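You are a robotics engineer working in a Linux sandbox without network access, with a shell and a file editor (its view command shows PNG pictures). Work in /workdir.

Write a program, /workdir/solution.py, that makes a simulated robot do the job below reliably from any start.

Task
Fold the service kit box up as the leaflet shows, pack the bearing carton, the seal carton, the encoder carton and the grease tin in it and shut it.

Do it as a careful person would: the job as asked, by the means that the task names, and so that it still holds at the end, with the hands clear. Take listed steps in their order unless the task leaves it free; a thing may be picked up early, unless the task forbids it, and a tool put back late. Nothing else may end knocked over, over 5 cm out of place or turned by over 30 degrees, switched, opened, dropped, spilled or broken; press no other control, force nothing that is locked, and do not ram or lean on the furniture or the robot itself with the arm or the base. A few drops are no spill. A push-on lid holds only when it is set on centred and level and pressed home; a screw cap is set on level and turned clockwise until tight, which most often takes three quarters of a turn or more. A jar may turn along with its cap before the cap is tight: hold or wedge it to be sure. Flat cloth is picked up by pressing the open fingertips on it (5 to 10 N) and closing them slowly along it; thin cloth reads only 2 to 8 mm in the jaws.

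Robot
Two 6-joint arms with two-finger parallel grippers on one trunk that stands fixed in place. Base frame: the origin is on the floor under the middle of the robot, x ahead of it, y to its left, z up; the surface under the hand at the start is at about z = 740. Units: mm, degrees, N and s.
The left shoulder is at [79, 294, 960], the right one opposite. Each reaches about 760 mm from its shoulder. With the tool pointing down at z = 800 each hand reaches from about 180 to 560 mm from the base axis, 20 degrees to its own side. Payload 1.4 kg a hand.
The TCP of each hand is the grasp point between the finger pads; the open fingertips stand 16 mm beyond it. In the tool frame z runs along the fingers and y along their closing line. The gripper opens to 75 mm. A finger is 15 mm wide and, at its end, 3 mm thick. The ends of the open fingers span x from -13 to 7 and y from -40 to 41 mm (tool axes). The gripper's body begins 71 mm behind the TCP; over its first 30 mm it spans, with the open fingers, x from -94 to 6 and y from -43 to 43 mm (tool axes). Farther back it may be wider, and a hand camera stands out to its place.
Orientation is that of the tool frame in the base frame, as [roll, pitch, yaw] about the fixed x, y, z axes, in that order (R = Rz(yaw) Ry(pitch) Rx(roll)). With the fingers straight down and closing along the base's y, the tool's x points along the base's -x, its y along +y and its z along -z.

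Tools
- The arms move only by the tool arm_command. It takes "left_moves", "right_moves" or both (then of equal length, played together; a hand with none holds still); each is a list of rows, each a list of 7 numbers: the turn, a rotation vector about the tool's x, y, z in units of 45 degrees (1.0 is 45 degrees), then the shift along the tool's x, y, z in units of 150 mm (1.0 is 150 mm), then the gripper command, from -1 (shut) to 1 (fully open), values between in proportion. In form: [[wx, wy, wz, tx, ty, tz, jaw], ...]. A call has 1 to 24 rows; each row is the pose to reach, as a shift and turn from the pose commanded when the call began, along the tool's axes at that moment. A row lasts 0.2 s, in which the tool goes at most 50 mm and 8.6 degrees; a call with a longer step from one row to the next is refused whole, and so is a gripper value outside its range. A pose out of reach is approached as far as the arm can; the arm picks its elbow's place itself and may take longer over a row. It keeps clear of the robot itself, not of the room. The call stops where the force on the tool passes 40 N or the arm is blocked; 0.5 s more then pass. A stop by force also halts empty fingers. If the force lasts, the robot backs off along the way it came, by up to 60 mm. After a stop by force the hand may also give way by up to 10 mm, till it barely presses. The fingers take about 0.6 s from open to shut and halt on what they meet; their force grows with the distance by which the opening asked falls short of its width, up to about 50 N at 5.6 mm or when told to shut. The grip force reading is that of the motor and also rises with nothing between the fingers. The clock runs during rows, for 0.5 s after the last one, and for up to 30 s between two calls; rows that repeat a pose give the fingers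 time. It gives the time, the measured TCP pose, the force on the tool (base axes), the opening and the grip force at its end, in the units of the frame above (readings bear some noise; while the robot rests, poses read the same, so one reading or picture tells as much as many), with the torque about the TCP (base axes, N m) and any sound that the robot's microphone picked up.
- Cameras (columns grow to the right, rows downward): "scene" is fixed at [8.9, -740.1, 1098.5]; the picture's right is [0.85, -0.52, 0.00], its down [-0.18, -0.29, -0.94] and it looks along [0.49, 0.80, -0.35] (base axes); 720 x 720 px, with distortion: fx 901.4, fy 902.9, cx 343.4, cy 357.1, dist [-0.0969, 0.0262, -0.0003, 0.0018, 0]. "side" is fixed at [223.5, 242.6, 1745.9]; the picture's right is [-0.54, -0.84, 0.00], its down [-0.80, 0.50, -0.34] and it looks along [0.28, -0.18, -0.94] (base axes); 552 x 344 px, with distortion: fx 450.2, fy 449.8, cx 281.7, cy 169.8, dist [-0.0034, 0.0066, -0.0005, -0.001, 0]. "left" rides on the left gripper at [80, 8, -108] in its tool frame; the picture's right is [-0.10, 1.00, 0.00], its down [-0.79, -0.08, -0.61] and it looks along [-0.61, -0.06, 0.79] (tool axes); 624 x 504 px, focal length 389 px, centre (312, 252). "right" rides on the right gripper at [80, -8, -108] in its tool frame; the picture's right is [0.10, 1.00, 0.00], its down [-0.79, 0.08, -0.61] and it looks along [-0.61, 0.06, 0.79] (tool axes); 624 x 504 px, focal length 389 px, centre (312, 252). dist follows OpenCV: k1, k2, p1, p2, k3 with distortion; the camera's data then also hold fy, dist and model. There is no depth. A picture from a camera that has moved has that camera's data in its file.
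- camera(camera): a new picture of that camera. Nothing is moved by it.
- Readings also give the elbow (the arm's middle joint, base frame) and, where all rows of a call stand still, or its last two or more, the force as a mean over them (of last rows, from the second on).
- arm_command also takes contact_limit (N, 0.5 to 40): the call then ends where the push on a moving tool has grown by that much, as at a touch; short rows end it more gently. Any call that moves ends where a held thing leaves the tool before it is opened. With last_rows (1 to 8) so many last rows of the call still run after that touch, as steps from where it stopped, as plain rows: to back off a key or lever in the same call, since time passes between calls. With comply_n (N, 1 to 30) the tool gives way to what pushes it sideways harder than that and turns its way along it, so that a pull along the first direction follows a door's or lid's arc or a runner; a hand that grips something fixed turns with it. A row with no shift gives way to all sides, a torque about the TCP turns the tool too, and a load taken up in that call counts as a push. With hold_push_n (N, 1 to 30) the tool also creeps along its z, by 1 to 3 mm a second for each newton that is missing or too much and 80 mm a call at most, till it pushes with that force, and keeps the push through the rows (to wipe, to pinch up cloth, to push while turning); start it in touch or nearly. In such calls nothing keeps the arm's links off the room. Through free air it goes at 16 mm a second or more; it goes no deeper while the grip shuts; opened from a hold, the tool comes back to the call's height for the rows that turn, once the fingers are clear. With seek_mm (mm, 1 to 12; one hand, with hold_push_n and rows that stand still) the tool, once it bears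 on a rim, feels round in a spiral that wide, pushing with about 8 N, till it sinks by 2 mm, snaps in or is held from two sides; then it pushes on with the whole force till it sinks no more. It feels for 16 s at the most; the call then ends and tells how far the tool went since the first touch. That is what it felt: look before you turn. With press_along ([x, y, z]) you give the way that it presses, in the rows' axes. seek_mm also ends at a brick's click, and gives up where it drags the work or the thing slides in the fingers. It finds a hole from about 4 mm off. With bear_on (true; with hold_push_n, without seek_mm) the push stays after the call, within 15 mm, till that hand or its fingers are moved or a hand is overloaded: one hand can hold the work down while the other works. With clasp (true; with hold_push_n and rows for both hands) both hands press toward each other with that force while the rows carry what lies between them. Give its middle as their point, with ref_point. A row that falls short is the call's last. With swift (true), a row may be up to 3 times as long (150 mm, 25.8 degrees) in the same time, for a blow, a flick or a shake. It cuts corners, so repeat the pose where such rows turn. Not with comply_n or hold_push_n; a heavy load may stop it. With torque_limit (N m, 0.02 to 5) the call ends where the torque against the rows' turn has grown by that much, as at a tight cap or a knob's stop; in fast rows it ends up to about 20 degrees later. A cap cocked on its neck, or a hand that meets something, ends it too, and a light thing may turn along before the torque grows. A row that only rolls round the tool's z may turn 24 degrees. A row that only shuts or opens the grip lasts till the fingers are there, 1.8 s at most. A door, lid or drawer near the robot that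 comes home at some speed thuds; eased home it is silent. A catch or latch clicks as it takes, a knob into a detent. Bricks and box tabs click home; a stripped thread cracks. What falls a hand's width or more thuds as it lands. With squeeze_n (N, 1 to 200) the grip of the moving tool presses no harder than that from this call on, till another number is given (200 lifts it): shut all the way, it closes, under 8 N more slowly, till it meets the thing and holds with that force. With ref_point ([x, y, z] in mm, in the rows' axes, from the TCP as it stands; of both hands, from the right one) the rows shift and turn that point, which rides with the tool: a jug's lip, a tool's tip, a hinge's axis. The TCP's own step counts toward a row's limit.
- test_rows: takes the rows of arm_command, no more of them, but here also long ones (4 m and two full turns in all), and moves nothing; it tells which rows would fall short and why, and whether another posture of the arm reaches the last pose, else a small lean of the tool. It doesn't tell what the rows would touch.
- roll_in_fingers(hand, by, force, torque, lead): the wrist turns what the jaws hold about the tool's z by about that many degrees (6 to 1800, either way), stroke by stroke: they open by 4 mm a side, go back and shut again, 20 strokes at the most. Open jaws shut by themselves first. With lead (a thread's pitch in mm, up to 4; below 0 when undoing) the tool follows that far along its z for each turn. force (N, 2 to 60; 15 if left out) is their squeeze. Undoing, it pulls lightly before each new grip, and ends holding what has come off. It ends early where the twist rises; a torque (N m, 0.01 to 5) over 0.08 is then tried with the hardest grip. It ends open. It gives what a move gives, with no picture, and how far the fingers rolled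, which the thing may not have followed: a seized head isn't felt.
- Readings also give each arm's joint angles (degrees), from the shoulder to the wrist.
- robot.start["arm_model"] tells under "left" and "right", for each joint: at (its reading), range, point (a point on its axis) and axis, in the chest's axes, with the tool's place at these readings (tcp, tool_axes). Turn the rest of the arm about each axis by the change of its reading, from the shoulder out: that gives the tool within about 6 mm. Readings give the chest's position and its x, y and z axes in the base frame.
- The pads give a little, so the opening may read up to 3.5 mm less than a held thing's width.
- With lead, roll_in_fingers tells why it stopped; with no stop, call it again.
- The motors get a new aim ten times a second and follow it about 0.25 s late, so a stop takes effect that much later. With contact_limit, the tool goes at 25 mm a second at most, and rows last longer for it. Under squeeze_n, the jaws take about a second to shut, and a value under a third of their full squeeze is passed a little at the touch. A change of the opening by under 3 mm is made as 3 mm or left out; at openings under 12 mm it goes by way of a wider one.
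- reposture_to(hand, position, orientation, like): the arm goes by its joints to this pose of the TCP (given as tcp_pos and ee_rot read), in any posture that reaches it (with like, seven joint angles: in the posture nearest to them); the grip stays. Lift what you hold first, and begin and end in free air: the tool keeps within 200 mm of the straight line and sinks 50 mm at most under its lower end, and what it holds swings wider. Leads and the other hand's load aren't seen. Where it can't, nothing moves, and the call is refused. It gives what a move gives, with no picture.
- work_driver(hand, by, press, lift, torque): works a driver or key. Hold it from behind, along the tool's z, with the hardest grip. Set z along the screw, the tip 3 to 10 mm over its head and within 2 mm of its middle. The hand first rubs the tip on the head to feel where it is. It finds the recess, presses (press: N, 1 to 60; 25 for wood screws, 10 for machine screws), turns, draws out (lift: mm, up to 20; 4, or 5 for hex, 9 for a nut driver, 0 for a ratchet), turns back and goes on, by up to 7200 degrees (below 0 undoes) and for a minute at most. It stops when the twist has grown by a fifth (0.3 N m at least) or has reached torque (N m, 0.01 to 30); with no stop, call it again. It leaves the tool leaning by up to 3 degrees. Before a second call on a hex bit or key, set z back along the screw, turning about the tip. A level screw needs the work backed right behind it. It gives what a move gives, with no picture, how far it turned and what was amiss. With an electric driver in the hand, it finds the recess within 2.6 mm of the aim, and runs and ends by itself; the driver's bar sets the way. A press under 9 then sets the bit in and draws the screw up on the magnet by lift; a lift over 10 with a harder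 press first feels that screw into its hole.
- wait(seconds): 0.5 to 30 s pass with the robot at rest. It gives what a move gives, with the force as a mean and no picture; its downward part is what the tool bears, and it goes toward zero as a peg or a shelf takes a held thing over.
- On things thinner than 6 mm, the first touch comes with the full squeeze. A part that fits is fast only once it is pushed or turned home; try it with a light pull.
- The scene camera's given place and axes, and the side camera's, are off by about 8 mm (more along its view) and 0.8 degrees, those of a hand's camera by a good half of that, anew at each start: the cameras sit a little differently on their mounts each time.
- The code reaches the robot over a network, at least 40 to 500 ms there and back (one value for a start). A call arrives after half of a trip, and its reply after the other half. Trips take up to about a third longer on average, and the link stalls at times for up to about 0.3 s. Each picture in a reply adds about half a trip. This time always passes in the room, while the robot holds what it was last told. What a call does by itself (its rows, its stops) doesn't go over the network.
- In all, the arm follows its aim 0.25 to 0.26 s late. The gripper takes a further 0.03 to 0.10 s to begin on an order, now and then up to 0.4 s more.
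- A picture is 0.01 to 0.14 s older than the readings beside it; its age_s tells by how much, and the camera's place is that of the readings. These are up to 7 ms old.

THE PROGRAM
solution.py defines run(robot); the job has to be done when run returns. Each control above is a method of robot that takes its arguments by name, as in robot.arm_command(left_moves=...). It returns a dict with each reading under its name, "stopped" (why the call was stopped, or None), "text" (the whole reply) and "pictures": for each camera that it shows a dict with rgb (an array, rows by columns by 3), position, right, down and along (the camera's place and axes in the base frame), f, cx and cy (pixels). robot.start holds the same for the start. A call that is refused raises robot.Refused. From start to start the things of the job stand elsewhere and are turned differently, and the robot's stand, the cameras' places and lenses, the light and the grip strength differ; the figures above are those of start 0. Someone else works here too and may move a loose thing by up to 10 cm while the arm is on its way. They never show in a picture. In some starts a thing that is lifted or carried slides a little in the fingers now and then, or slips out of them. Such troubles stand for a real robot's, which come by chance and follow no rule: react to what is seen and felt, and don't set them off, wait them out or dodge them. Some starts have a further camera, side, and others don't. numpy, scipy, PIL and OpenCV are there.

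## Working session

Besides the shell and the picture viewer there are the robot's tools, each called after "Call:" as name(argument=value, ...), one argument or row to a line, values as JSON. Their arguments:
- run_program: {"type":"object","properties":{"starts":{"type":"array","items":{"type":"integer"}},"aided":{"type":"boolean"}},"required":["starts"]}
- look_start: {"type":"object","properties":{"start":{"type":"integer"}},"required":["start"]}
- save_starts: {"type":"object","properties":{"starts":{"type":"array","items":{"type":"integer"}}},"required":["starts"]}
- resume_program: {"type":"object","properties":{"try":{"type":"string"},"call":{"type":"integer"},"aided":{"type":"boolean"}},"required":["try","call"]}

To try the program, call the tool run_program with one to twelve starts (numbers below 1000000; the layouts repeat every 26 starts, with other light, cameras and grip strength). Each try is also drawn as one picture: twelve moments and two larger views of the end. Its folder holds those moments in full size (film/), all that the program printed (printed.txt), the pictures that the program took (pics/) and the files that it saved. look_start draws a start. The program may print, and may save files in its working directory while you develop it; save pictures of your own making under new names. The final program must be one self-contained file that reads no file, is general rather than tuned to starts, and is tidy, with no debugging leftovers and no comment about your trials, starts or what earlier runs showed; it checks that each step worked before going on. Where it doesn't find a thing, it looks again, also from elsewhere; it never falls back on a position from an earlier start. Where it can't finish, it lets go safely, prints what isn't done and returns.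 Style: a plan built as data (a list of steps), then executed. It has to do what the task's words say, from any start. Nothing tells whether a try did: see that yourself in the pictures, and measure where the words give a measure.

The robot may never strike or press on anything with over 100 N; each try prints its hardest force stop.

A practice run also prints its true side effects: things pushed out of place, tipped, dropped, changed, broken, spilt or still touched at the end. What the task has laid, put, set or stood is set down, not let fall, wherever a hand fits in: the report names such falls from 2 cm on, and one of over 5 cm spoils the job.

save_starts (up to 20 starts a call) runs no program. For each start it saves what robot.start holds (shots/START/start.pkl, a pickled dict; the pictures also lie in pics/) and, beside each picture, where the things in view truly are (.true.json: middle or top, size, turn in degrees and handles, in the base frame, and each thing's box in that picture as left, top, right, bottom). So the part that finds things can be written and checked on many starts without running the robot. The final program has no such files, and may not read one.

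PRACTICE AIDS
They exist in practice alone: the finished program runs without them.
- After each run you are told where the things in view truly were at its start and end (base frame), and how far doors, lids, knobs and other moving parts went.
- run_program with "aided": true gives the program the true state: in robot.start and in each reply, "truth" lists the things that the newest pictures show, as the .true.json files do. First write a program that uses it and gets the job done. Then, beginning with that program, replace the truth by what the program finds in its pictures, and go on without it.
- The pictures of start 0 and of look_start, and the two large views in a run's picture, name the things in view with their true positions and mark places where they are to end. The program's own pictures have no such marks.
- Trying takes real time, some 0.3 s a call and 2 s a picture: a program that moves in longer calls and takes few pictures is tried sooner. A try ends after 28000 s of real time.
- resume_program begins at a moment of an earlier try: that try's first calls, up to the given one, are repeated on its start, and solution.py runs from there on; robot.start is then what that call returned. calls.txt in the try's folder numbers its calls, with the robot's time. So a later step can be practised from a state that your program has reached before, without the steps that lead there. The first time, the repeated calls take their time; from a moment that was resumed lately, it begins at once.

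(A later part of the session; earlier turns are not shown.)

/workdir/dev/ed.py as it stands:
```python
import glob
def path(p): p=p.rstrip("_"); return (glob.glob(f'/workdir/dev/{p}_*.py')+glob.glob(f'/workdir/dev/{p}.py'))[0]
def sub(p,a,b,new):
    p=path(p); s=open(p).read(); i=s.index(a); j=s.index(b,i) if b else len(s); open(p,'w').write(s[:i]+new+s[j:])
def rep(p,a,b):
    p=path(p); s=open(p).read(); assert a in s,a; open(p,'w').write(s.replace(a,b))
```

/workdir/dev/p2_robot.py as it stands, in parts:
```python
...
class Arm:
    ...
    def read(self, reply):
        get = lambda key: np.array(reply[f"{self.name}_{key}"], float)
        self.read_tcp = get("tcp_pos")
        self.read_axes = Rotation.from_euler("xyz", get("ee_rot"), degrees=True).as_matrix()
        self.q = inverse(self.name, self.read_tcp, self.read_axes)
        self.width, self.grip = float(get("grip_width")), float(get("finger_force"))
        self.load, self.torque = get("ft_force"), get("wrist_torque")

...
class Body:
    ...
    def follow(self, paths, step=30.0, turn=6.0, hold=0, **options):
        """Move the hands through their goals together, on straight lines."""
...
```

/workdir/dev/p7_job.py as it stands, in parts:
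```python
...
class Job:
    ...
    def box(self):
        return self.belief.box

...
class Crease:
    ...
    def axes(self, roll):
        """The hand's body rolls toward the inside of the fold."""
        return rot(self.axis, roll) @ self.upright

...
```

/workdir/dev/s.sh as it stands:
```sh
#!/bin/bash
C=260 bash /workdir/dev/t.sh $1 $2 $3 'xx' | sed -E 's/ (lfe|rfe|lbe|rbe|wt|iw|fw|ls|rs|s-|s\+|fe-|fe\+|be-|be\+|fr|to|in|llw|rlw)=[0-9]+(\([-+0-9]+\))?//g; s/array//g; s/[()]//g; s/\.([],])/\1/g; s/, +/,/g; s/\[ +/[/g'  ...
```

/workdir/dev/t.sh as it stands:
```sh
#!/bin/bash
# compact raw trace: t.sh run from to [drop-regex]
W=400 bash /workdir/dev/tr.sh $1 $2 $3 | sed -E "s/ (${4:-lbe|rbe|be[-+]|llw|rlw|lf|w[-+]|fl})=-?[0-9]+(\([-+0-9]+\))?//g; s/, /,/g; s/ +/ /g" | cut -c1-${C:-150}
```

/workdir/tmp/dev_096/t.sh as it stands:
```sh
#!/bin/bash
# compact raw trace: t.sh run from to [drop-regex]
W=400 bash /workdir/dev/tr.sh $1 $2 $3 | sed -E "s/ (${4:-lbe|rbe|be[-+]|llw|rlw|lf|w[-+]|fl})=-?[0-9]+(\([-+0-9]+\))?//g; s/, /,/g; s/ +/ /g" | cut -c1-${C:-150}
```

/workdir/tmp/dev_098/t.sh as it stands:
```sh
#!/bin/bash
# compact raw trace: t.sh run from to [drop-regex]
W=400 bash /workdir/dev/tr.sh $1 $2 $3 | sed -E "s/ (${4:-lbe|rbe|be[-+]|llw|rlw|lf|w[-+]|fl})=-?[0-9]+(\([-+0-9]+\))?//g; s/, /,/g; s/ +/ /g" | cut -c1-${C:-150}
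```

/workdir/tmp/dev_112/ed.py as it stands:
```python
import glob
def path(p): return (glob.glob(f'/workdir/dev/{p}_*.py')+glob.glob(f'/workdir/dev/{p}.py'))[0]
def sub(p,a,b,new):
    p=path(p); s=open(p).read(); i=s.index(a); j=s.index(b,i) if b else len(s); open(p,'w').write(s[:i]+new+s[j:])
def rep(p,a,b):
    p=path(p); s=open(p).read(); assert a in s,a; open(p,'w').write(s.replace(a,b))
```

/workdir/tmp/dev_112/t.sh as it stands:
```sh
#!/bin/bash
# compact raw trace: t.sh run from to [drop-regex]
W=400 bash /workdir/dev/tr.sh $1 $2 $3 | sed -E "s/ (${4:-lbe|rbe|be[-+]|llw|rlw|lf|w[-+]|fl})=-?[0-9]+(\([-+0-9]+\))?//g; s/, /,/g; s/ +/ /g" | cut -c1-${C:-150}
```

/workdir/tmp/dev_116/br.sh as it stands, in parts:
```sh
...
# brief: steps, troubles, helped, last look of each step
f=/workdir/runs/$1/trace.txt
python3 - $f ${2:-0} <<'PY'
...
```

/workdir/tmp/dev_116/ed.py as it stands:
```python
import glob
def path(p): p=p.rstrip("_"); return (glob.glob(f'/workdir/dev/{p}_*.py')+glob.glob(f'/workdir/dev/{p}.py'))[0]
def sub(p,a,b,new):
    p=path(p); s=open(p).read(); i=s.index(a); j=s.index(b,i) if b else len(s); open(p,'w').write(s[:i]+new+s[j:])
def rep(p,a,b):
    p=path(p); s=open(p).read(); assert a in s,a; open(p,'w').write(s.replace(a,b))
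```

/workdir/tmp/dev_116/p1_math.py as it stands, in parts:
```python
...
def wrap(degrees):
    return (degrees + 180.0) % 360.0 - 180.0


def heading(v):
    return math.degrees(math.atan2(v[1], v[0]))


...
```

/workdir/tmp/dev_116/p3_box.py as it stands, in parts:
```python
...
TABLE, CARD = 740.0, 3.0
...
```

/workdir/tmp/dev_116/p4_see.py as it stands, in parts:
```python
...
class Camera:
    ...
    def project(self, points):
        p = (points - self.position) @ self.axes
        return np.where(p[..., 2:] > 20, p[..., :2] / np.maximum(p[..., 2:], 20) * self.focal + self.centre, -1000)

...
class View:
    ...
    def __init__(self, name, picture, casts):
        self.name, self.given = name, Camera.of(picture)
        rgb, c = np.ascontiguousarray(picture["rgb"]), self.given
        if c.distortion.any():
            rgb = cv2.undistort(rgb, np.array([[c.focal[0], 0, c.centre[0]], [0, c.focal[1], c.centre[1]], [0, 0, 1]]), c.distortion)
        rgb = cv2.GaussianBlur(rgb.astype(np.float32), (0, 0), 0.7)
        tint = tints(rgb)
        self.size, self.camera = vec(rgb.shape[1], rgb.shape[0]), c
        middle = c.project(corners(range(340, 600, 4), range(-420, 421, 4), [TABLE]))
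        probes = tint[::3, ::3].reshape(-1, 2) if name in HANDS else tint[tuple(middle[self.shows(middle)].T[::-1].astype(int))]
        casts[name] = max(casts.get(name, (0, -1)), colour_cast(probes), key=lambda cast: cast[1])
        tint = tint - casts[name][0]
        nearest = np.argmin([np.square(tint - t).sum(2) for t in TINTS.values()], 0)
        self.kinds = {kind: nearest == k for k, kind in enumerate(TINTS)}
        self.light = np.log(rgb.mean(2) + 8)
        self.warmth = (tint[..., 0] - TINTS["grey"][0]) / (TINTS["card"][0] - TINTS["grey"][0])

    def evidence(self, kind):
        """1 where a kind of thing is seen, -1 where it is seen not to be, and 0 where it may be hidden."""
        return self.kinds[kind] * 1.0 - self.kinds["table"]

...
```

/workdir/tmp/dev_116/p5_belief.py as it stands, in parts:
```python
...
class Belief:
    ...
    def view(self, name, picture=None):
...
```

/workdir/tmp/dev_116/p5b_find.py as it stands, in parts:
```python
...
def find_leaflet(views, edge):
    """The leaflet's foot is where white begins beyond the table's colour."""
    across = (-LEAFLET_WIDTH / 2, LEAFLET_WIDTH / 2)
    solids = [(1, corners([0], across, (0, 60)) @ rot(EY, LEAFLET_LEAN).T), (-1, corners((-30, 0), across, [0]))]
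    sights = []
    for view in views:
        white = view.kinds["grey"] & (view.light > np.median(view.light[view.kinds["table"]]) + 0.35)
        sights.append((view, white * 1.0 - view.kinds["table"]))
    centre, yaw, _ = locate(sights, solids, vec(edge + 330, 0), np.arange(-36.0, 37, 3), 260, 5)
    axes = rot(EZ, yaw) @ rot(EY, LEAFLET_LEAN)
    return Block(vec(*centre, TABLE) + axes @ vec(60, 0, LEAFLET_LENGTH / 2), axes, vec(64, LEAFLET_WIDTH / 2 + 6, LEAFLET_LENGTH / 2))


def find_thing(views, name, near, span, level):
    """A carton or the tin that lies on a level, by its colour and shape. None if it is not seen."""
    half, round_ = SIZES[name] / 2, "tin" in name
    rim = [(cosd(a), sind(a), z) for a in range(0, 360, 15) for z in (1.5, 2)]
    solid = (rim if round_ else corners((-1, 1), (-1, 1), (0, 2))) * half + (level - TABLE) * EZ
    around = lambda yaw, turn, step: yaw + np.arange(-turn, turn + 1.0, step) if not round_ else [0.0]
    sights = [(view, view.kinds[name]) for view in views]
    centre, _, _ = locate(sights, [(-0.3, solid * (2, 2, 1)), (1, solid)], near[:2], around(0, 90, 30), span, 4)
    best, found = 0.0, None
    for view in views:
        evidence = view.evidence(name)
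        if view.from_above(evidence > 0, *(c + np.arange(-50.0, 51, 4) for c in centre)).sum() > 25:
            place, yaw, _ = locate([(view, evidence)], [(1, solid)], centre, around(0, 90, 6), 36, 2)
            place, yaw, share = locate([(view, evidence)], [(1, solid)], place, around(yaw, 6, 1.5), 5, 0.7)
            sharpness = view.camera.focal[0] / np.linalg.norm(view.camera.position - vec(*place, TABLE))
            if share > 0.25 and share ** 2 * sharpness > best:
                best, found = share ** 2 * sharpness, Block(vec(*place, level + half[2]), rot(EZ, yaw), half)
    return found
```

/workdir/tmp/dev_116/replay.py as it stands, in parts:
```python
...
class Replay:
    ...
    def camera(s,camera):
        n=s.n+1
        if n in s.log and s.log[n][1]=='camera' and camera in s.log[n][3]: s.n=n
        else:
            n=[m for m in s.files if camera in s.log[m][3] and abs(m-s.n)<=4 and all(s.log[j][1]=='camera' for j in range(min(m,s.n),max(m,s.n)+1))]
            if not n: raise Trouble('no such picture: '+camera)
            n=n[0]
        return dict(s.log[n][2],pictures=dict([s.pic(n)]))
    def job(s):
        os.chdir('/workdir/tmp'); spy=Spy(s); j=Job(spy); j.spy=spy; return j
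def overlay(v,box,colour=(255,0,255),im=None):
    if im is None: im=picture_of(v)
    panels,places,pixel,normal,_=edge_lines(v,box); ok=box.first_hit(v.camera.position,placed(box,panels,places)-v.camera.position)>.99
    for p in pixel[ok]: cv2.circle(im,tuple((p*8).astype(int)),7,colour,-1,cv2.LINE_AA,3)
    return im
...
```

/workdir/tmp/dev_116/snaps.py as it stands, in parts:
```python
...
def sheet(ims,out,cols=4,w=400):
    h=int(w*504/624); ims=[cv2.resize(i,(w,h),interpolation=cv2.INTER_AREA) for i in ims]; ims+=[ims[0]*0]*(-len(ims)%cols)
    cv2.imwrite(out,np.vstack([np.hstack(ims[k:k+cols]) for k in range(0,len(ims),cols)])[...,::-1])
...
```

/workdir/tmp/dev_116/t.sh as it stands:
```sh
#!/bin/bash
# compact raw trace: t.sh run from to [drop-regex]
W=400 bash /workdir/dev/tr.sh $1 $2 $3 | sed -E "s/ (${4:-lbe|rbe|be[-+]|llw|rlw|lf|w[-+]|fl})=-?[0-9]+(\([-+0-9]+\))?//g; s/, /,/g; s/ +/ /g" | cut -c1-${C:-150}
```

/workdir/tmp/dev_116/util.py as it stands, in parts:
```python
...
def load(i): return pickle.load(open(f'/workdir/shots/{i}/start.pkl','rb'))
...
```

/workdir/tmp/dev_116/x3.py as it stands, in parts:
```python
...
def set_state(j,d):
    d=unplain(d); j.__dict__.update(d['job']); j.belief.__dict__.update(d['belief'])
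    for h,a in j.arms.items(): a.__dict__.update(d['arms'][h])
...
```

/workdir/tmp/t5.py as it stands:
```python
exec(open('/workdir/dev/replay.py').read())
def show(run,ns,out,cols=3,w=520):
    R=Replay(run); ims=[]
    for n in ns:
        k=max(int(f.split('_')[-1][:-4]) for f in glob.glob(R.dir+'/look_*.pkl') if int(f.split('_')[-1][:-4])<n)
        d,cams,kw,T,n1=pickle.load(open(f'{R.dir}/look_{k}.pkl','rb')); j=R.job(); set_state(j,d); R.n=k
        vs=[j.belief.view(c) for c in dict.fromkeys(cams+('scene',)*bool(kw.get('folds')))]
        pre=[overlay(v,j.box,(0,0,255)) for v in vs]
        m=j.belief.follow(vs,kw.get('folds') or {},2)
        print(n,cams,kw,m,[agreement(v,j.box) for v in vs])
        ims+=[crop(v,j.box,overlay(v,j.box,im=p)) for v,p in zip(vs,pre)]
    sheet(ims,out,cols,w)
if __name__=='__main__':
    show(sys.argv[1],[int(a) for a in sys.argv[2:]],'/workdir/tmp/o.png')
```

Call:
resume_program(
  try="116_start8",
  call=1075,
  aided=true,
)

```text
start 8: the program ran to its end; ended at 2005 s after 45 calls; force stops 0; side effects: none; picture: runs/119_start8/film.png
truly, at the start (base frame, mm): service kit box middle [389.0, -81.0, 741.0], turned 13.0 degrees; bearing carton middle [468.0, -325.0, 748.0], turned -98.0 degrees; service kit box inside top [389.0, -80.0, 743.0], turned 13.0 degrees; seal carton middle [383.0, -419.0, 748.0], turned -50.0 degrees; encoder carton middle [424.0, 321.0, 749.0], turned -75.0 degrees; grease tin middle [627.0, 139.0, 749.0], turned -59.0 degrees; service kit box lid middle [342.0, 125.0, 741.0], turned to -0.0 degrees (shut 90.0, open 0.0); service kit box left lid wing middle [237.0, 104.0, 741.0], turned to 0.0 degrees (shut 90.0, open 0.0); service kit box back wall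 middle [365.0, 24.0, 741.0], turned to -0.0 degrees (shut 90.0, open 0.0); service kit box lid flap middle [320.0, 220.0, 741.0], turned to 0.0 degrees (shut 90.0, open 0.0); service kit box left back ear middle [250.0, -3.0, 741.0], turned to 0.0 degrees (shut 90.0, open 0.0); service kit box right lid wing middle [446.0, 152.0, 741.0], turned to 0.0 degrees (shut 90.0, open 0.0); service kit box right back ear middle [480.0, 50.0, 741.0], turned to 0.0 degrees (shut 90.0, open 0.0); service kit box left front ear middle [299.0, -213.0, 741.0], turned to -0.0 degrees (shut 90.0, open 0.0); service kit box wall top middle [421.0, -216.0, 741.0], turned to -0.0 degrees (shut 90.0, open 0.0); service kit box inner wall middle [427.0, -245.0, 741.0], turned to -0.0 degrees (shut 90.0, open 0.0)
truly, at the end (base frame, mm): service kit box middle [435.0, -84.0, 741.0], turned 0.0 degrees; bearing carton middle [393.0, -114.0, 751.0], turned 90.0 degrees; service kit box inside top [435.0, -82.0, 743.0], turned 0.0 degrees; seal carton middle [472.0, -111.0, 751.0], turned 0.0 degrees; encoder carton middle [394.0, -50.0, 752.0], turned -7.0 degrees; grease tin middle [476.0, -49.0, 752.0], turned -29.0 degrees; service kit box wall top middle [435.0, -163.0, 795.0], turned to 81.1 degrees (shut 90.0, open 0.0); service kit box front wall middle [435.0, -166.0, 768.0], turned to 89.5 degrees (shut 90.0, open 0.0); service kit box inner wall middle [435.0, -159.0, 769.0], turned to 98.1 degrees (shut 90.0, open 0.0); service kit box lid flap middle [435.0, -154.0, 772.0], turned to 87.3 degrees (shut 90.0, open 0.0); service kit box back wall middle [436.0, -1.0, 768.0], turned to 87.6 degrees (shut 90.0, open 0.0); service kit box lid middle [435.0, -77.0, 794.0], turned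 to 92.5 degrees (shut 90.0, open 0.0); service kit box left back ear middle [373.0, -5.0, 768.0], turned to 89.5 degrees (shut 90.0, open 0.0); service kit box right back ear middle [498.0, -6.0, 768.0], turned to 89.5 degrees (shut 90.0, open 0.0); service kit box left lid wing middle [349.0, -80.0, 774.0], turned to 91.7 degrees (shut 90.0, open 0.0); service kit box right lid wing middle [522.0, -81.0, 774.0], turned to 91.4 degrees (shut 90.0, open 0.0)
truly, parts that move: service kit box lid turns from 90 (shut) to 0 (open) degrees: -0 at the start, -0.5 to 92.5 on the way, 92.5 at the end; service kit box left lid wing turns from 90 (shut) to 0 (open) degrees: 0 at the start, 0 to 92 on the way, 91.7 at the end; service kit box back wall turns from 90 (shut) to 0 (open) degrees: -0 at the start, -0 to 90.5 on the way, 87.6 at the end; service kit box lid flap turns from 90 (shut) to 0 (open) degrees: 0 at the start, 0 to 110.9 on the way, 87.3 at the end; service kit box left back ear turns from 90 (shut) to 0 (open) degrees: 0 at the start, 0 to 90 on the way, 89.5 at the end; service kit box right lid wing turns from 90 (shut) to 0 (open) degrees: 0 at the start, 0 to 91.6 on the way, 91.4 at the end; service kit box right back ear turns from 90 (shut) to 0 (open) degrees: 0 at the start, 0 to 90.1 on the way, 89.5 at the end; service kit box left front ear turns from 90 (shut) to 0 (open) degrees: -0 at the start, -0 to -0 on the way, -0 at the end
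```

```bash
cd /workdir; bash dev/s.sh 119_start8 1075 1190
```

```text
1077 == shut lid ['left',0,-1,10,0.4,'right',[],0.2]
1080 look r [[2,0,-1]] [47,4] box 429,-81,0 d-7,6,1.5 ba=32 w-=92 w+=92 fl=70 
1088 look l [[-1,-2,0]] [0,12,275,0,672,0] box 430,-79,0 d-6,7,0.4 ba=32 w-=92 w+=92 fl=70 
1096 slope 135 [0. 4. -8] [-6. 4. 3] l=43 bw=90 lf=70 @436,-86,0
1098 slope 144 [-1. 5. -9] [1. 1. 4] l=53 bw=90 lf=70 @436,-86,0
1099 slope 150 [-2. 4. -8] [-5. 2. 3] l=61 bw=90 lf=70 @436,-86,0
1101 look r ba,li [[2,3,0]] [91,2,233,0] box 429,-81,0 d-7,5,0.3 ba=90 li=61 w-=92 w+=92 fl=70 
1105 tuck 152 76 [[-1,-2,-2],[-2,-0,5]] [[1,-1,-2],[-5,4,4]] l=63 bw=90 lf=73 @436,-86,0
1106 tuck 153 88 [[-0,-3,-5],[-1,-0,3]] [[2,-5,3],[5,0,-0]] l=64 bw=90 lf=91 @436,-86,0
1107 tuck 154 100 [[-2,-6,-11],[1,-1,4]] [[-5,-4,3],[0,2,1]] l=73 bw=86 lf=89 @435,-83,0
1108 tuck 154 108 [[-3,-3,-8],[2,-2,5]] [[-0,-6,3],[-0,4,2]] l=74 bw=86 lf=90 @435,-81,0
1109 tuck 154 108 [[-1,-3,-0],[2,-2,5]] [[6,-7,0],[-2,4,-0]] l=74 bw=86 lf=102 @435,-80,0
1110 tuck 158 108 [[3,-5,2],[2,-4,2]] [[1,-3,1],[-2,4,2]] l=74 bw=86 lf=106 @435,-80,0
1111 tuck 162 107 [[6,-6,2],[2,-4,-1]] [[3,-2,-1],[-4,7,4]] l=73 bw=87 lf=110 @435,-80,0
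1112 tuck 166 104 [[2,-4,0],[2,-3,-1]] [[-4,-1,1],[-8,8,7]] l=72 bw=90 lf=111 @435,-81,0
1113 tuck 168 103 [[0,-2,-0],[2,-3,2]] [[-0,-1,-0],[-2,4,5]] l=77 bw=90 lf=107 @435,-81,0
1114 tuck 171 96 [[-0,1,2],[1,-4,11]] [[2,1,0],[-2,2,4]] l=89 bw=90 lf=91 @435,-81,0
1120 look rl ba,li [[1,-1,0],[1,-3,0]] [54,0,99,0,241,0] box 427,-80,1 d-8,4,0.5 ba=88 li=92 w-=92 w+=91 fl=87 
1120 LEFT []
```

```bash
cd /workdir; cat dev/replay.py; cat > tmp/t7.py <<'EOF'
exec(open('/workdir/dev/replay.py').read())
ims=[]
for run,n,name in (('116_start8',880,'bearing carton'),('116_start8',960,'encoder carton'),('116_start8',994,'encoder carton'),('116_start14',836,'seal carton'),('116_start14',867,'seal carton'),('116_start8',916,'bearing carton')):
    R=Replay(run)
    k=max(int(f.split('_')[-1][:-4]) for f in glob.glob(R.dir+'/look_*.pkl') if int(f.split('_')[-1][:-4])<n)
    d,cams,kw,T,n1=pickle.load(open(f'{R.dir}/look_{k}.pkl','rb')); j=R.job(); set_state(j,d); R.n=k
    vs=[j.belief.view(c) for c in cams]; j.belief.follow(vs,{},2); v=vs[0]
    t=j.things[name]; print(run,n,t.centre,T[name]['centre'],v.kinds[name].sum(),find_thing(vs,name,t.centre,60,TABLE),find_thing(vs,name,np.array(T[name]['centre']),60,TABLE))
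    im=overlay(v,j.box).copy(); im[v.kinds[name]]=(255,0,255)
    for p,c in ((t.centre,(255,0,0)),(np.array(T[name]['centre']),(0,255,0))): cv2.circle(im,tuple(v.camera.project(p).astype(int).tolist()),5,c,2)
    ims.append(im)
sheet(ims,'/workdir/tmp/o.png',3,460)
EOF
python3 tmp/t7.py
```

```text
"""Offline replay of a try's pictures."""
import sys,glob,pickle,os,time,cv2,numpy as np
sys.path.insert(0,'/workdir/dev')
for f in ['p1_math','p1b_shape','p2_robot','p3_box','p4_see','p5_belief','p5b_find','p6_plan']+sorted(os.path.basename(p)[:-3] for p in glob.glob('/workdir/dev/p7*.py'))+['dbg','x3']: exec(compile(open(f'/workdir/dev/{f}.py').read(),f,'exec'))
import util
np.set_printoptions(precision=1,suppress=True,linewidth=190)
class Replay:
    Refused=ValueError
    def __init__(s,run):
        s.dir=glob.glob(f'/workdir/runs/{run}')[0]; s.log={e[0]:e for e in pickle.load(open(s.dir+'/log.pkl','rb'))}; s.n=min(s.log)-1
        files=sorted((f for f in glob.glob(s.dir+'/pics/*.png') if not os.path.basename(f).startswith('000_')),key=lambda f:int(os.path.basename(f).split('_')[0]))
        cams=[n for n,e in s.log.items() if e[1]=='camera']; s.files=dict(zip(cams[::-1],files[::-1]))
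        i=int(s.dir.split('start')[1].split('_')[0]); s.start=util.load(i%26); s.start['truth']=list(util.truth(i%26).values())
        for c in list(s.start['pictures']):
            if os.path.exists(f'{s.dir}/pics/000_{c}.png'): s.start['pictures'][c]=util.loadpic(f'{s.dir}/pics/000_{c}.png')
    def pic(s,n):
        c,p=next(iter(s.log[n][3].items())); assert c in s.files[n]; return c,dict(p,rgb=cv2.imread(s.files[n])[...,::-1].copy())
    def arm_command(s,**k): s.n+=1; return s.log[s.n][2]
    def camera(s,camera):
        n=s.n+1
        if n in s.log and s.log[n][1]=='camera' and camera in s.log[n][3]: s.n=n
        else:
            n=[m for m in s.files if camera in s.log[m][3] and abs(m-s.n)<=4 and all(s.log[j][1]=='camera' for j in range(min(m,s.n),max(m,s.n)+1))]
            if not n: raise Trouble('no such picture: '+camera)
            n=n[0]
        return dict(s.log[n][2],pictures=dict([s.pic(n)]))
    def job(s):
        os.chdir('/workdir/tmp'); spy=Spy(s); j=Job(spy); j.spy=spy; return j
def overlay(v,box,colour=(255,0,255),im=None):
    if im is None: im=picture_of(v)
    panels,places,pixel,normal,_=edge_lines(v,box); ok=box.first_hit(v.camera.position,placed(box,panels,places)-v.camera.position)>.99
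    for p in pixel[ok]: cv2.circle(im,tuple((p*8).astype(int)),7,colour,-1,cv2.LINE_AA,3)
    return im
_init=View.__init__
def _keep(s,name,picture,casts): _init(s,name,picture,casts); s.raw=picture['rgb']
View.__init__=_keep
def picture_of(v):
    c=v.given; im=np.ascontiguousarray(v.raw).copy()
    return cv2.undistort(im,np.array([[c.focal[0],0,c.centre[0]],[0,c.focal[1],c.centre[1]],[0,0,1]]),c.distortion) if c.distortion.any() else im
def crop(v,box,im,size=(624,504)):
    if v.name in HANDS: return im
    p=v.camera.project(box.outline()); c=(p.min(0)+p.max(0))/2; z=min(size/(np.ptp(p,axis=0)+30)); return cv2.warpAffine(im,np.array([[z,0,size[0]/2-z*c[0]],[0,z,size[1]/2-z*c[1]]]),size)
from snaps import sheet
116_start8 880 [ 462.7 -318.   748.5] [468.0, -325.0, 748.0] 3076 None None
116_start8 960 [411.3 325.4 749.5] [424.0, 321.0, 749.0] 3631 None None
116_start8 994 [413.3 329.2 749.5] [391.0, -146.0, 752.0] 3368 None None
116_start14 836 [ 697.4 -240.   748. ] [697.0, -239.0, 748.0] 2892 None None
116_start14 867 [ 704.7 -238.7  748. ] [487.0, -117.0, 751.0] 2937 None Block(centre=array([ 489.6, -105. ,  748. ]), axes=array([[ 0.,  1.,  0.],
       [-1.,  0.,  0.],
       [ 0.,  0.,  1.]]), half=array([25., 23.,  8.]))
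116_start8 916 [ 462.6 -318.   748.5] [468.0, -325.0, 748.0] 3697 Block(centre=array([ 462.6, -317.3,  748.5]), axes=array([[ 1. ,  0.1,  0. ],
       [-0.1,  1. ,  0. ],
       [ 0. ,  0. ,  1. ]]), half=array([22. , 22. ,  8.5])) Block(centre=array([ 462.6, -317.7,  748.5]), axes=array([[-0.1,  1. ,  0. ],
       [-1. , -0.1,  0. ],
       [ 0. ,  0. ,  1. ]]), half=array([22. , 22. ,  8.5]))
```

View /workdir/tmp/o.png

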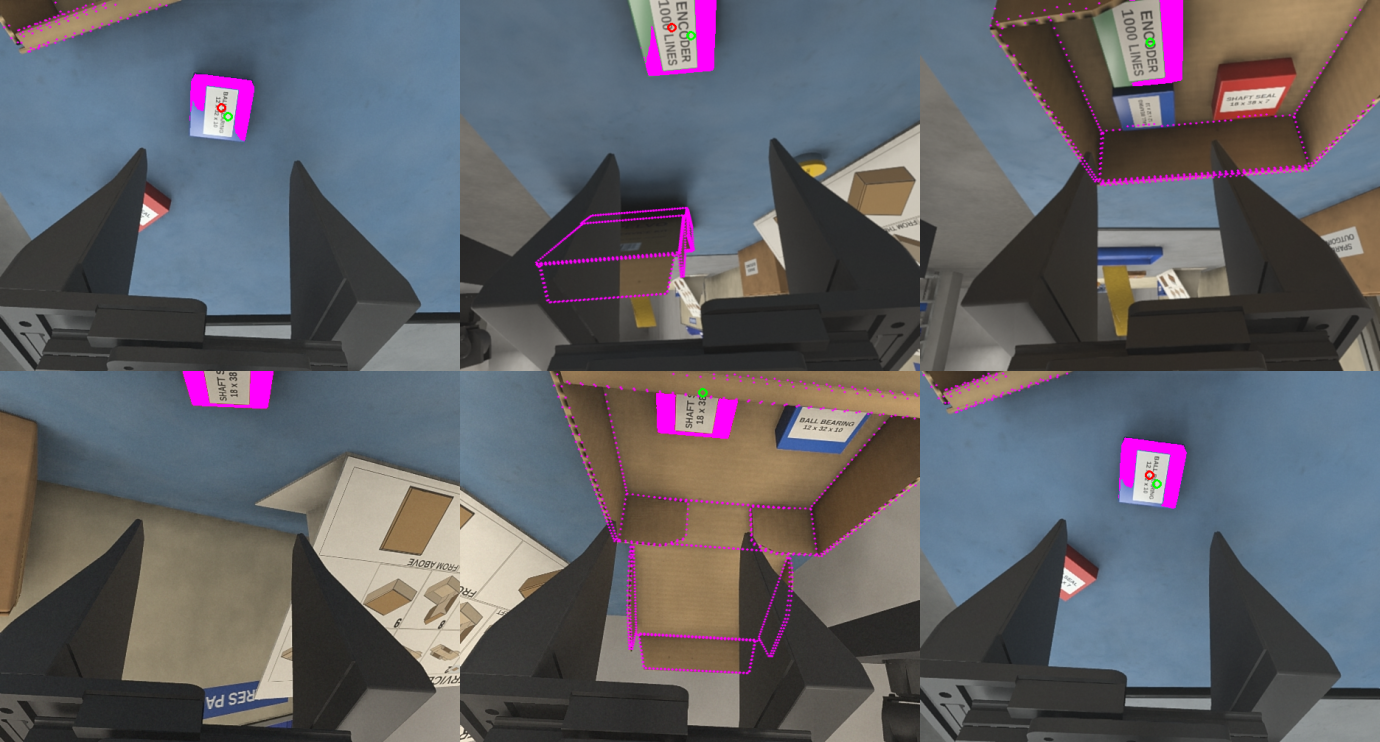

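```bash
cd /workdir; cat > tmp/e2.py <<'EOF'
from ed import *
rep('p5b','''def find_thing(views, name, near, span, level):''','''def thing_evidence(view, name):
    """A thing's colour, with the label and the glare that lie within it. The table speaks against it."""
    coloured = cv2.morphologyEx(view.kinds[name].astype(np.uint8), cv2.MORPH_OPEN, np.ones((2, 2)))
    for contour in cv2.findContours(coloured, cv2.RETR_EXTERNAL, cv2.CHAIN_APPROX_SIMPLE)[0]:
        cv2.fillConvexPoly(coloured, cv2.convexHull(contour), 1)
    return np.where(view.kinds["table"] & ~view.bright, -1.0, coloured)


def find_thing(views, name, near, span, level):''')
rep('p5b','        evidence = view.evidence(name)\n','        evidence = thing_evidence(view, name)\n')
rep('p5b','''    sights = []
    for view in views:
        white = view.kinds["grey"] & (view.light > np.median(view.light[view.kinds["table"]]) + 0.35)
        sights.append((view, white * 1.0 - view.kinds["table"]))
''','''    sights = [(view, (view.kinds["grey"] & view.bright) * 1.0 - view.kinds["table"]) for view in views]
''')
rep('p4','''        self.warmth = (''','''        self.bright = self.light > np.median(np.r_[self.light[self.kinds["table"]], 4.5]) + 0.35
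        self.warmth = (''')
EOF
cp dev/p5b_find.py tmp/p5b_old.py; cd dev; PYTHONPATH=. python3 ../tmp/e2.py; cd ..; cat > tmp/t7.py <<'EOF'
exec(open('/workdir/dev/replay.py').read())
new=find_thing; exec(open('/workdir/tmp/p5b_old.py').read().replace('def find_thing','def old_thing'))
import re
for run in sys.argv[1:]:
    R=Replay(run); name=None
    for l in open(R.dir+'/trace.txt'):
        m=re.match(r'(\d+) == pack (\w+ \w+)',l)
        if m: name=m[2]; cnt=0
        elif ' == ' in l: name=None
        m=re.match(r'(\d+) look ([lr]) ',l)
        if m and name:
            cnt+=1
            if cnt not in (1,3): continue
            n=int(m[1]); k=max(int(f.split('_')[-1][:-4]) for f in glob.glob(R.dir+'/look_*.pkl') if int(f.split('_')[-1][:-4])<n)
            d,cams,kw,T,n1=pickle.load(open(f'{R.dir}/look_{k}.pkl','rb')); j=R.job(); set_state(j,d); R.n=k
            vs=[j.belief.view(c) for c in cams]; j.belief.follow(vs,{},2)
            t=T[name]; c=np.array(t['centre']); off=j.box.centre-T['']['centre'][:2]; out=[]
            for f in (old_thing,new):
                b=f(vs,name,c,60,TABLE+CARD*(cnt==3))
                out.append(None if b is None else ((b.centre-c)[:2]-off).round().tolist()+[0 if 'tin' in name else round(wrap(4*(heading(b.axes[:,0])-t['yaw']))/4)])
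            print(run[4:],n,name[:4],cnt,*out)
EOF
python3 tmp/t7.py 116_start8 116_start14 116_start1 116_start11 116_start7
```

```text
start8 880 bear 1 None [2.0, 2.0, 2]
start8 898 bear 1 None [2.0, 0.0, 0]
start8 916 bear 1 [2.0, -0.0, 2] [3.0, 0.0, 4]
start8 932 bear 3 [-2.0, 3.0, 2] [-2.0, 4.0, 0]
start8 938 seal 1 [3.0, -0.0, 0] [3.0, 1.0, 0]
start8 953 seal 3 [-0.0, 0.0, 0] [-1.0, 0.0, 1]
start8 960 enco 1 None [-3.0, 0.0, 0]
start8 979 enco 1 [-3.0, 1.0, 0] [-3.0, 1.0, 0]
start8 994 enco 3 None [12.0, 2.0, 0]
start8 1024 enco 1 [1.0, -2.0, 0] [2.0, -2.0, 0]
start8 1039 enco 3 [2.0, 1.0, 0] [2.0, 1.0, 0]
start8 1060 grea 1 [0.0, 0.0, 0] [0.0, 1.0, 0]
start8 1075 grea 3 [-1.0, 2.0, 0] [-1.0, 2.0, 0]
start8 1279 bear 1 [1.0, 3.0, 2] [-0.0, 3.0, 2]
start8 1292 bear 3 None [3.0, 28.0, 0]
start14 775 bear 1 [-1.0, -2.0, -1] [0.0, -2.0, -1]
start14 790 bear 3 [-3.0, 7.0, -2] [-3.0, 7.0, -2]
start14 836 seal 1 None [4.0, 6.0, 0]
start14 854 seal 1 [5.0, 2.0, 0] [4.0, 3.0, 1]
start14 867 seal 3 None [-0.0, 10.0, -3]
start14 885 seal 1 [-0.0, 12.0, 2] [-0.0, 3.0, 2]
start14 899 seal 3 [-0.0, 0.0, 1] [-1.0, 2.0, 1]
start14 906 enco 1 [1.0, 1.0, 0] [1.0, 1.0, 0]
start14 920 enco 3 [-0.0, -0.0, 0] [1.0, -2.0, 1]
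start14 926 grea 1 [-1.0, -0.0, 0] [-1.0, 1.0, 0]
start14 940 grea 3 [-1.0, 1.0, 0] [-1.0, 2.0, 0]
start1 861 bear 1 [-0.0, -2.0, 0] [1.0, -2.0, -2]
start1 873 bear 3 [-0.0, 4.0, 0] [-0.0, 4.0, 0]
start1 879 seal 1 [0.0, 1.0, 1] [-1.0, 1.0, 1]
start1 893 seal 3 [-0.0, 2.0, 0] [-1.0, 2.0, 1]
start1 906 enco 1 [1.0, -1.0, 0] [1.0, -1.0, 0]
start1 920 enco 3 [1.0, 1.0, 0] [1.0, 2.0, 0]
start1 926 grea 1 [1.0, -2.0, 0] [2.0, -3.0, 0]
start1 940 grea 3 [-1.0, -1.0, 0] [-0.0, -1.0, 0]
start11 839 bear 1 [0.0, -0.0, 0] [0.0, -1.0, -3]
start11 854 bear 3 [-3.0, 3.0, 0] [-3.0, 3.0, 1]
start11 875 seal 1 [1.0, -3.0, 1] [1.0, -3.0, 0]
start11 889 seal 3 [0.0, 1.0, 0] [-0.0, 0.0, 2]
start11 896 enco 1 [2.0, -2.0, 0] [2.0, -2.0, 0]
start11 912 enco 3 [0.0, -2.0, 0] [0.0, -2.0, -2]
start11 919 grea 1 [2.0, 0.0, 0] [2.0, 0.0, 0]
start11 934 grea 3 [-1.0, -1.0, 0] [0.0, -0.0, 0]
start7 716 bear 1 [2.0, 4.0, 0] [2.0, 4.0, 0]
start7 731 bear 3 [-1.0, 1.0, 0] [-1.0, 1.0, 0]
start7 737 seal 1 [-2.0, -1.0, 0] [-2.0, -1.0, 0]
start7 751 seal 3 [2.0, 0.0, -2] [2.0, 1.0, -2]
start7 758 enco 1 [0.0, 1.0, 0] [0.0, 1.0, 0]
start7 772 enco 3 [1.0, -4.0, 0] [2.0, -4.0, 0]
start7 778 grea 1 [2.0, 2.0, 0] [2.0, 2.0, 0]
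start7 803 grea 1 None None
start7 822 grea 1 None None
start7 840 grea 1 [8.0, 10.0, 0] [8.0, 11.0, 0]
```

```bash
cd /workdir; n=$(grep -m1 '== peel' runs/116_start7/trace.txt | cut -d' ' -f1); bash dev/s.sh 116_start7 $n 9999 | cut -c1-170 | head -70; grep -n 'slope' runs/116_start7/trace.txt | head -12 | sed -E 's/ (lfe|rfe|lbe|rbe|wt|iw|fw|ls|rs|llw|rlw)=[0-9]+//g'
```

```text
664 look r w+ [[5,-2,0]] [284,2,417,0] box 501,-0,151 d-6,-0,-0.1 w-=93 w+=86 fl=66 
664 == peel back ['right',[-25,1,30,42],2.5,'left',40,-1,15,0.1]
666 look l [[4,0,-1]] [180,0] box 502,-2,150 d-5,-2,-0.7 w-=93 w+=86 fl=66 
673 look r [[1,4,0]] [92,1] box 504,1,150 d-4,-2,-0.6 w-=93 w+=86 fl=66 
684 look rl ba,li [[-2,0,0],[-1,2,-1]] [94,0,151,0,453,1] box 503,2,150 d-5,-1,0.4 ba=1 li=13-6 w-=93 w+=86 fl=60+4 
684 == raise back ['right',-30,1,10,1.6,'left',40,-1,15,0.1]
686 look l [[1,1,0]] [92,0] box 504,2,150 d-4,-1,0.1 ba=1 li=13-5 w-=93 w+=86 fl=60+4 
696 look r [[-3,0,0]] [0,53,482,0,470,0] box 502,3,150 d-8,-4,-0.1 ba=1 li=13-5 w-=93 w+=86 fl=60+4 
709 look rl ba,li [[18,17,0],[2,14,0]] [0,0,82,3,237,0,547,0] box 515,16,153 d-6,-2,-0.5 ba=3+6 li=39-9 w-=93 w+=86 fl=60+4 
713 == pack bearing carton ['right',[180,40,44.0],0.0,'right',[90,40],2.9]
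716 look r [[0,0,0]] [0,0] box 515,16,153 d-6,-2,-0.5 ba=2+7 li=39-9 w-=93 w+=86 fl=60+4 
720 gripped 43.8 44.0 [416. -434. 752] [1.1 -0.5 0.2]
724 look r [[0,2,-4]] [39,0] box 515,16,153 d-6,-2,-0.3 ba=2+7 li=39-9 w-=93 w+=86 fl=60+4 
728 set 43.0 [2. 1. 13] [2.1 0.3 6.6]
731 look r [[0,0,-1]] [53,0] box 516,16,153 d-5,-2,-0.3 ba=2+7 li=39-9 w-=93 w+=86 fl=60+4 
731 at [-40. -36. 8]
735 == pack seal carton ['right',[180,30,46.0],0.0,'right',[90,30],1.9]
737 look r [[0,1,0]] [209,4] box 516,17,153 d-5,-1,-0.2 ba=2+7 li=39-9 w-=93 w+=86 fl=60+4 
742 gripped 44.5 50.0 [548. -280. 753] [-0.2 0.5 -0.3]
745 look r [[0,-1,0]] [37,5] box 515,16,153 d-6,-2,-0.3 ba=2+7 li=39-9 w-=93 w+=86 fl=60+4 
748 set 44.5 [-2. -2. 8] [1.8 2.1 6.7]
751 look r [[-1,0,0]] [51,5] box 515,17,153 d-5,-1,-0.4 ba=2+7 li=39-9 w-=93 w+=86 fl=60+4 
751 at [42. -27. 8]
755 == pack encoder carton ['left',[180,30,46.0],0.0,'left',[0,30],1.7]
758 look l [[0,0,0]] [0,0] box 515,17,153 d-5,-1,-0.4 ba=3+6 li=39-9 w-=93 w+=86 fl=60+4 
762 gripped 45.5 46.0 [361. 254. 752] [0.6 -0.9 0.5]
765 look l [[-2,0,-1]] [48,8] box 513,17,152 d-7,-1,-0.8 ba=2+6 li=39-7 w-=93 w+=86 fl=60+4 
769 set 45.5 [-4. 1. 10] [0.3 0. 7.5]
772 look l [[0,-1,0]] [43,19] box 513,16,152 d-7,-2,-0.9 ba=2+6 li=39-7 w-=93 w+=86 fl=60+4 
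772 at [-40. 33. 10]
776 == pack grease tin ['left',[270,0,46.0],0.0,'left',[90,0],2.7]
778 look l [[0,0,0]] [0,0] box 513,16,152 d-7,-2,-0.9 ba=3+5 li=39-7 w-=93 w+=86 fl=60+4 
783 gripped 44.8 46.0 [449. 322. 749] [-0.1 0.8 1.1]
784 ! stopped in row 3 left hand: the held thing left the tool; the commanded pose is now the measured one
784 TROUBLE pack grease tin stopped in row 3 left hand: the held thing left the tool; the commanded pose is now the measured one
796 look sslr [[0,1,1],[5,2,2]] [275,0,515,1,162,0,217,0] box 516,17,152 d-4,-1,-0.5 ba=2+3 li=39-4 w-=93 w+=86 fl=60+3 
800 == pack grease tin ['left',[270,0,46.0],0.0,'left',[90,0],2.9]
803 look l [[0,0,0]] [0,0] box 516,17,152 d-4,-1,-0.5 ba=3 li=39-4 w-=93 w+=86 fl=60+3 
803 TROUBLE pack grease tin it is not where it was
815 look sslr [[0,-1,0],[0,0,0]] [275,0,516,0,160,0,225,0] box 516,17,152 d-4,-1,-0.5 ba=2 li=39-3 w-=93 w+=86 fl=60 
819 == pack grease tin ['left',[285,0,46.0],0.0,'left',[90,0],3.5]
822 look l [[0,0,0]] [0,0] box 516,17,152 d-4,-1,-0.5 ba=3 li=39-3 w-=93 w+=86 fl=60 
822 TROUBLE pack grease tin it is not where it was
834 look sslr [[0,0,0],[0,0,0]] [277,0,522,0,167,0,230,0] box 516,17,152 d-4,-1,-0.5 ba=2 li=39-3 w-=93 w+=86 fl=60 
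838 == pack grease tin ['left',[240,30,46.0],0.0,'left',[270,30],3.0]
840 look l [[0,0,0]] [0,0] box 516,17,152 d-4,-1,-0.5 ba=2 li=39-3 w-=93 w+=86 fl=60 
844 gripped 17.5 46.0 [464. 335. 751] [0.8 -0.8 0.3]
844 TROUBLE pack grease tin the fingers did not close on it
856 look sslr [[0,0,0],[0,0,0]] [275,0,526,0,166,0,218,0] box 516,17,152 d-4,-1,-0.5 ba=2 li=39 w-=93 w+=86 fl=60 
874 TROUBLE pack grease tin it is not found
886 look sslr [[-1,1,0],[0,1,0]] [275,0,524,0,162,0,231,0] box 516,17,152 d-4,-1,-0.5 ba=2 li=39 w-=93 w+=86 fl=60 
904 TROUBLE pack grease tin it is not found
916 look sslr [[-1,1,0],[0,1,-1]] [275,0,525,0,160,0,232,0] box 515,17,152 d-5,-1,-0.6 ba=2 li=39 w-=93 w+=86 fl=60 
916 LEFT ['pack grease tin','shut lid']
346:699   slope 30 [ 0. -0.  0.] [ 0. -0. -4.] bw=10 l=24 lf=60 @510,7,150
347:700   slope 50 [1. 0. 1.] [-1. -1. -3.] bw=16 l=41 lf=60 @510,7,150
348:701   slope 70 [1. 0. 1.] [-2. -2. -1.] bw=18 l=68 lf=60 @510,7,150
349:702   slope 88 [ 0. -0. -3.] [-1. -2.  1.] bw=18 l=90 lf=60 @510,7,150
350:703   slope 104 [2. 9. 3.] [-9. -8.  3.] bw=17 l=89 lf=60 @523,21,154
```

```bash
cd /workdir; grep '^664 look\|^709 look' runs/116_start7/trace.txt | cut -c1-330; python3 tmp/t5.py 116_start7 673 696 709
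```

```text
664 look r w+ [[5, -2, 0]] [(284, 2), (417, 0)] box 501,-0,151 d(-6,-0,-0.1) s-=89 s+=90 fe-=90 fe+=90 be-=88 be+=76(+7) fr=90 to=80 in=99 w-=93 w+=86 fl=66  t=1326/3013/3.4
709 look rl ba,li [[18, 17, 0], [2, 14, 0]] [(0, 0), (82, 3), (237, 0), (547, 0)] box 515,16,153 d(-6,-2,-0.5) s-=89 s+=89 fe-=90 fe+=90 be-=92(-5) be+=89(-5) fr=90 to=79 in=100 ba=3(+6) li=39(-9) w-=93 w+=86 fl=60(+4)  t=1401/3138/10.5
673 ('right',) {} 0.009259259259259259 [(92, 1)]
696 ('right',) {} 0.782608695652174 [(0, 54)]
709 ('right', 'left') {'folds': {'back': (0, 45), 'lid': (0, 15)}} 0.271523178807947 [(0, 1), (33, 80), (172, 1)]
```

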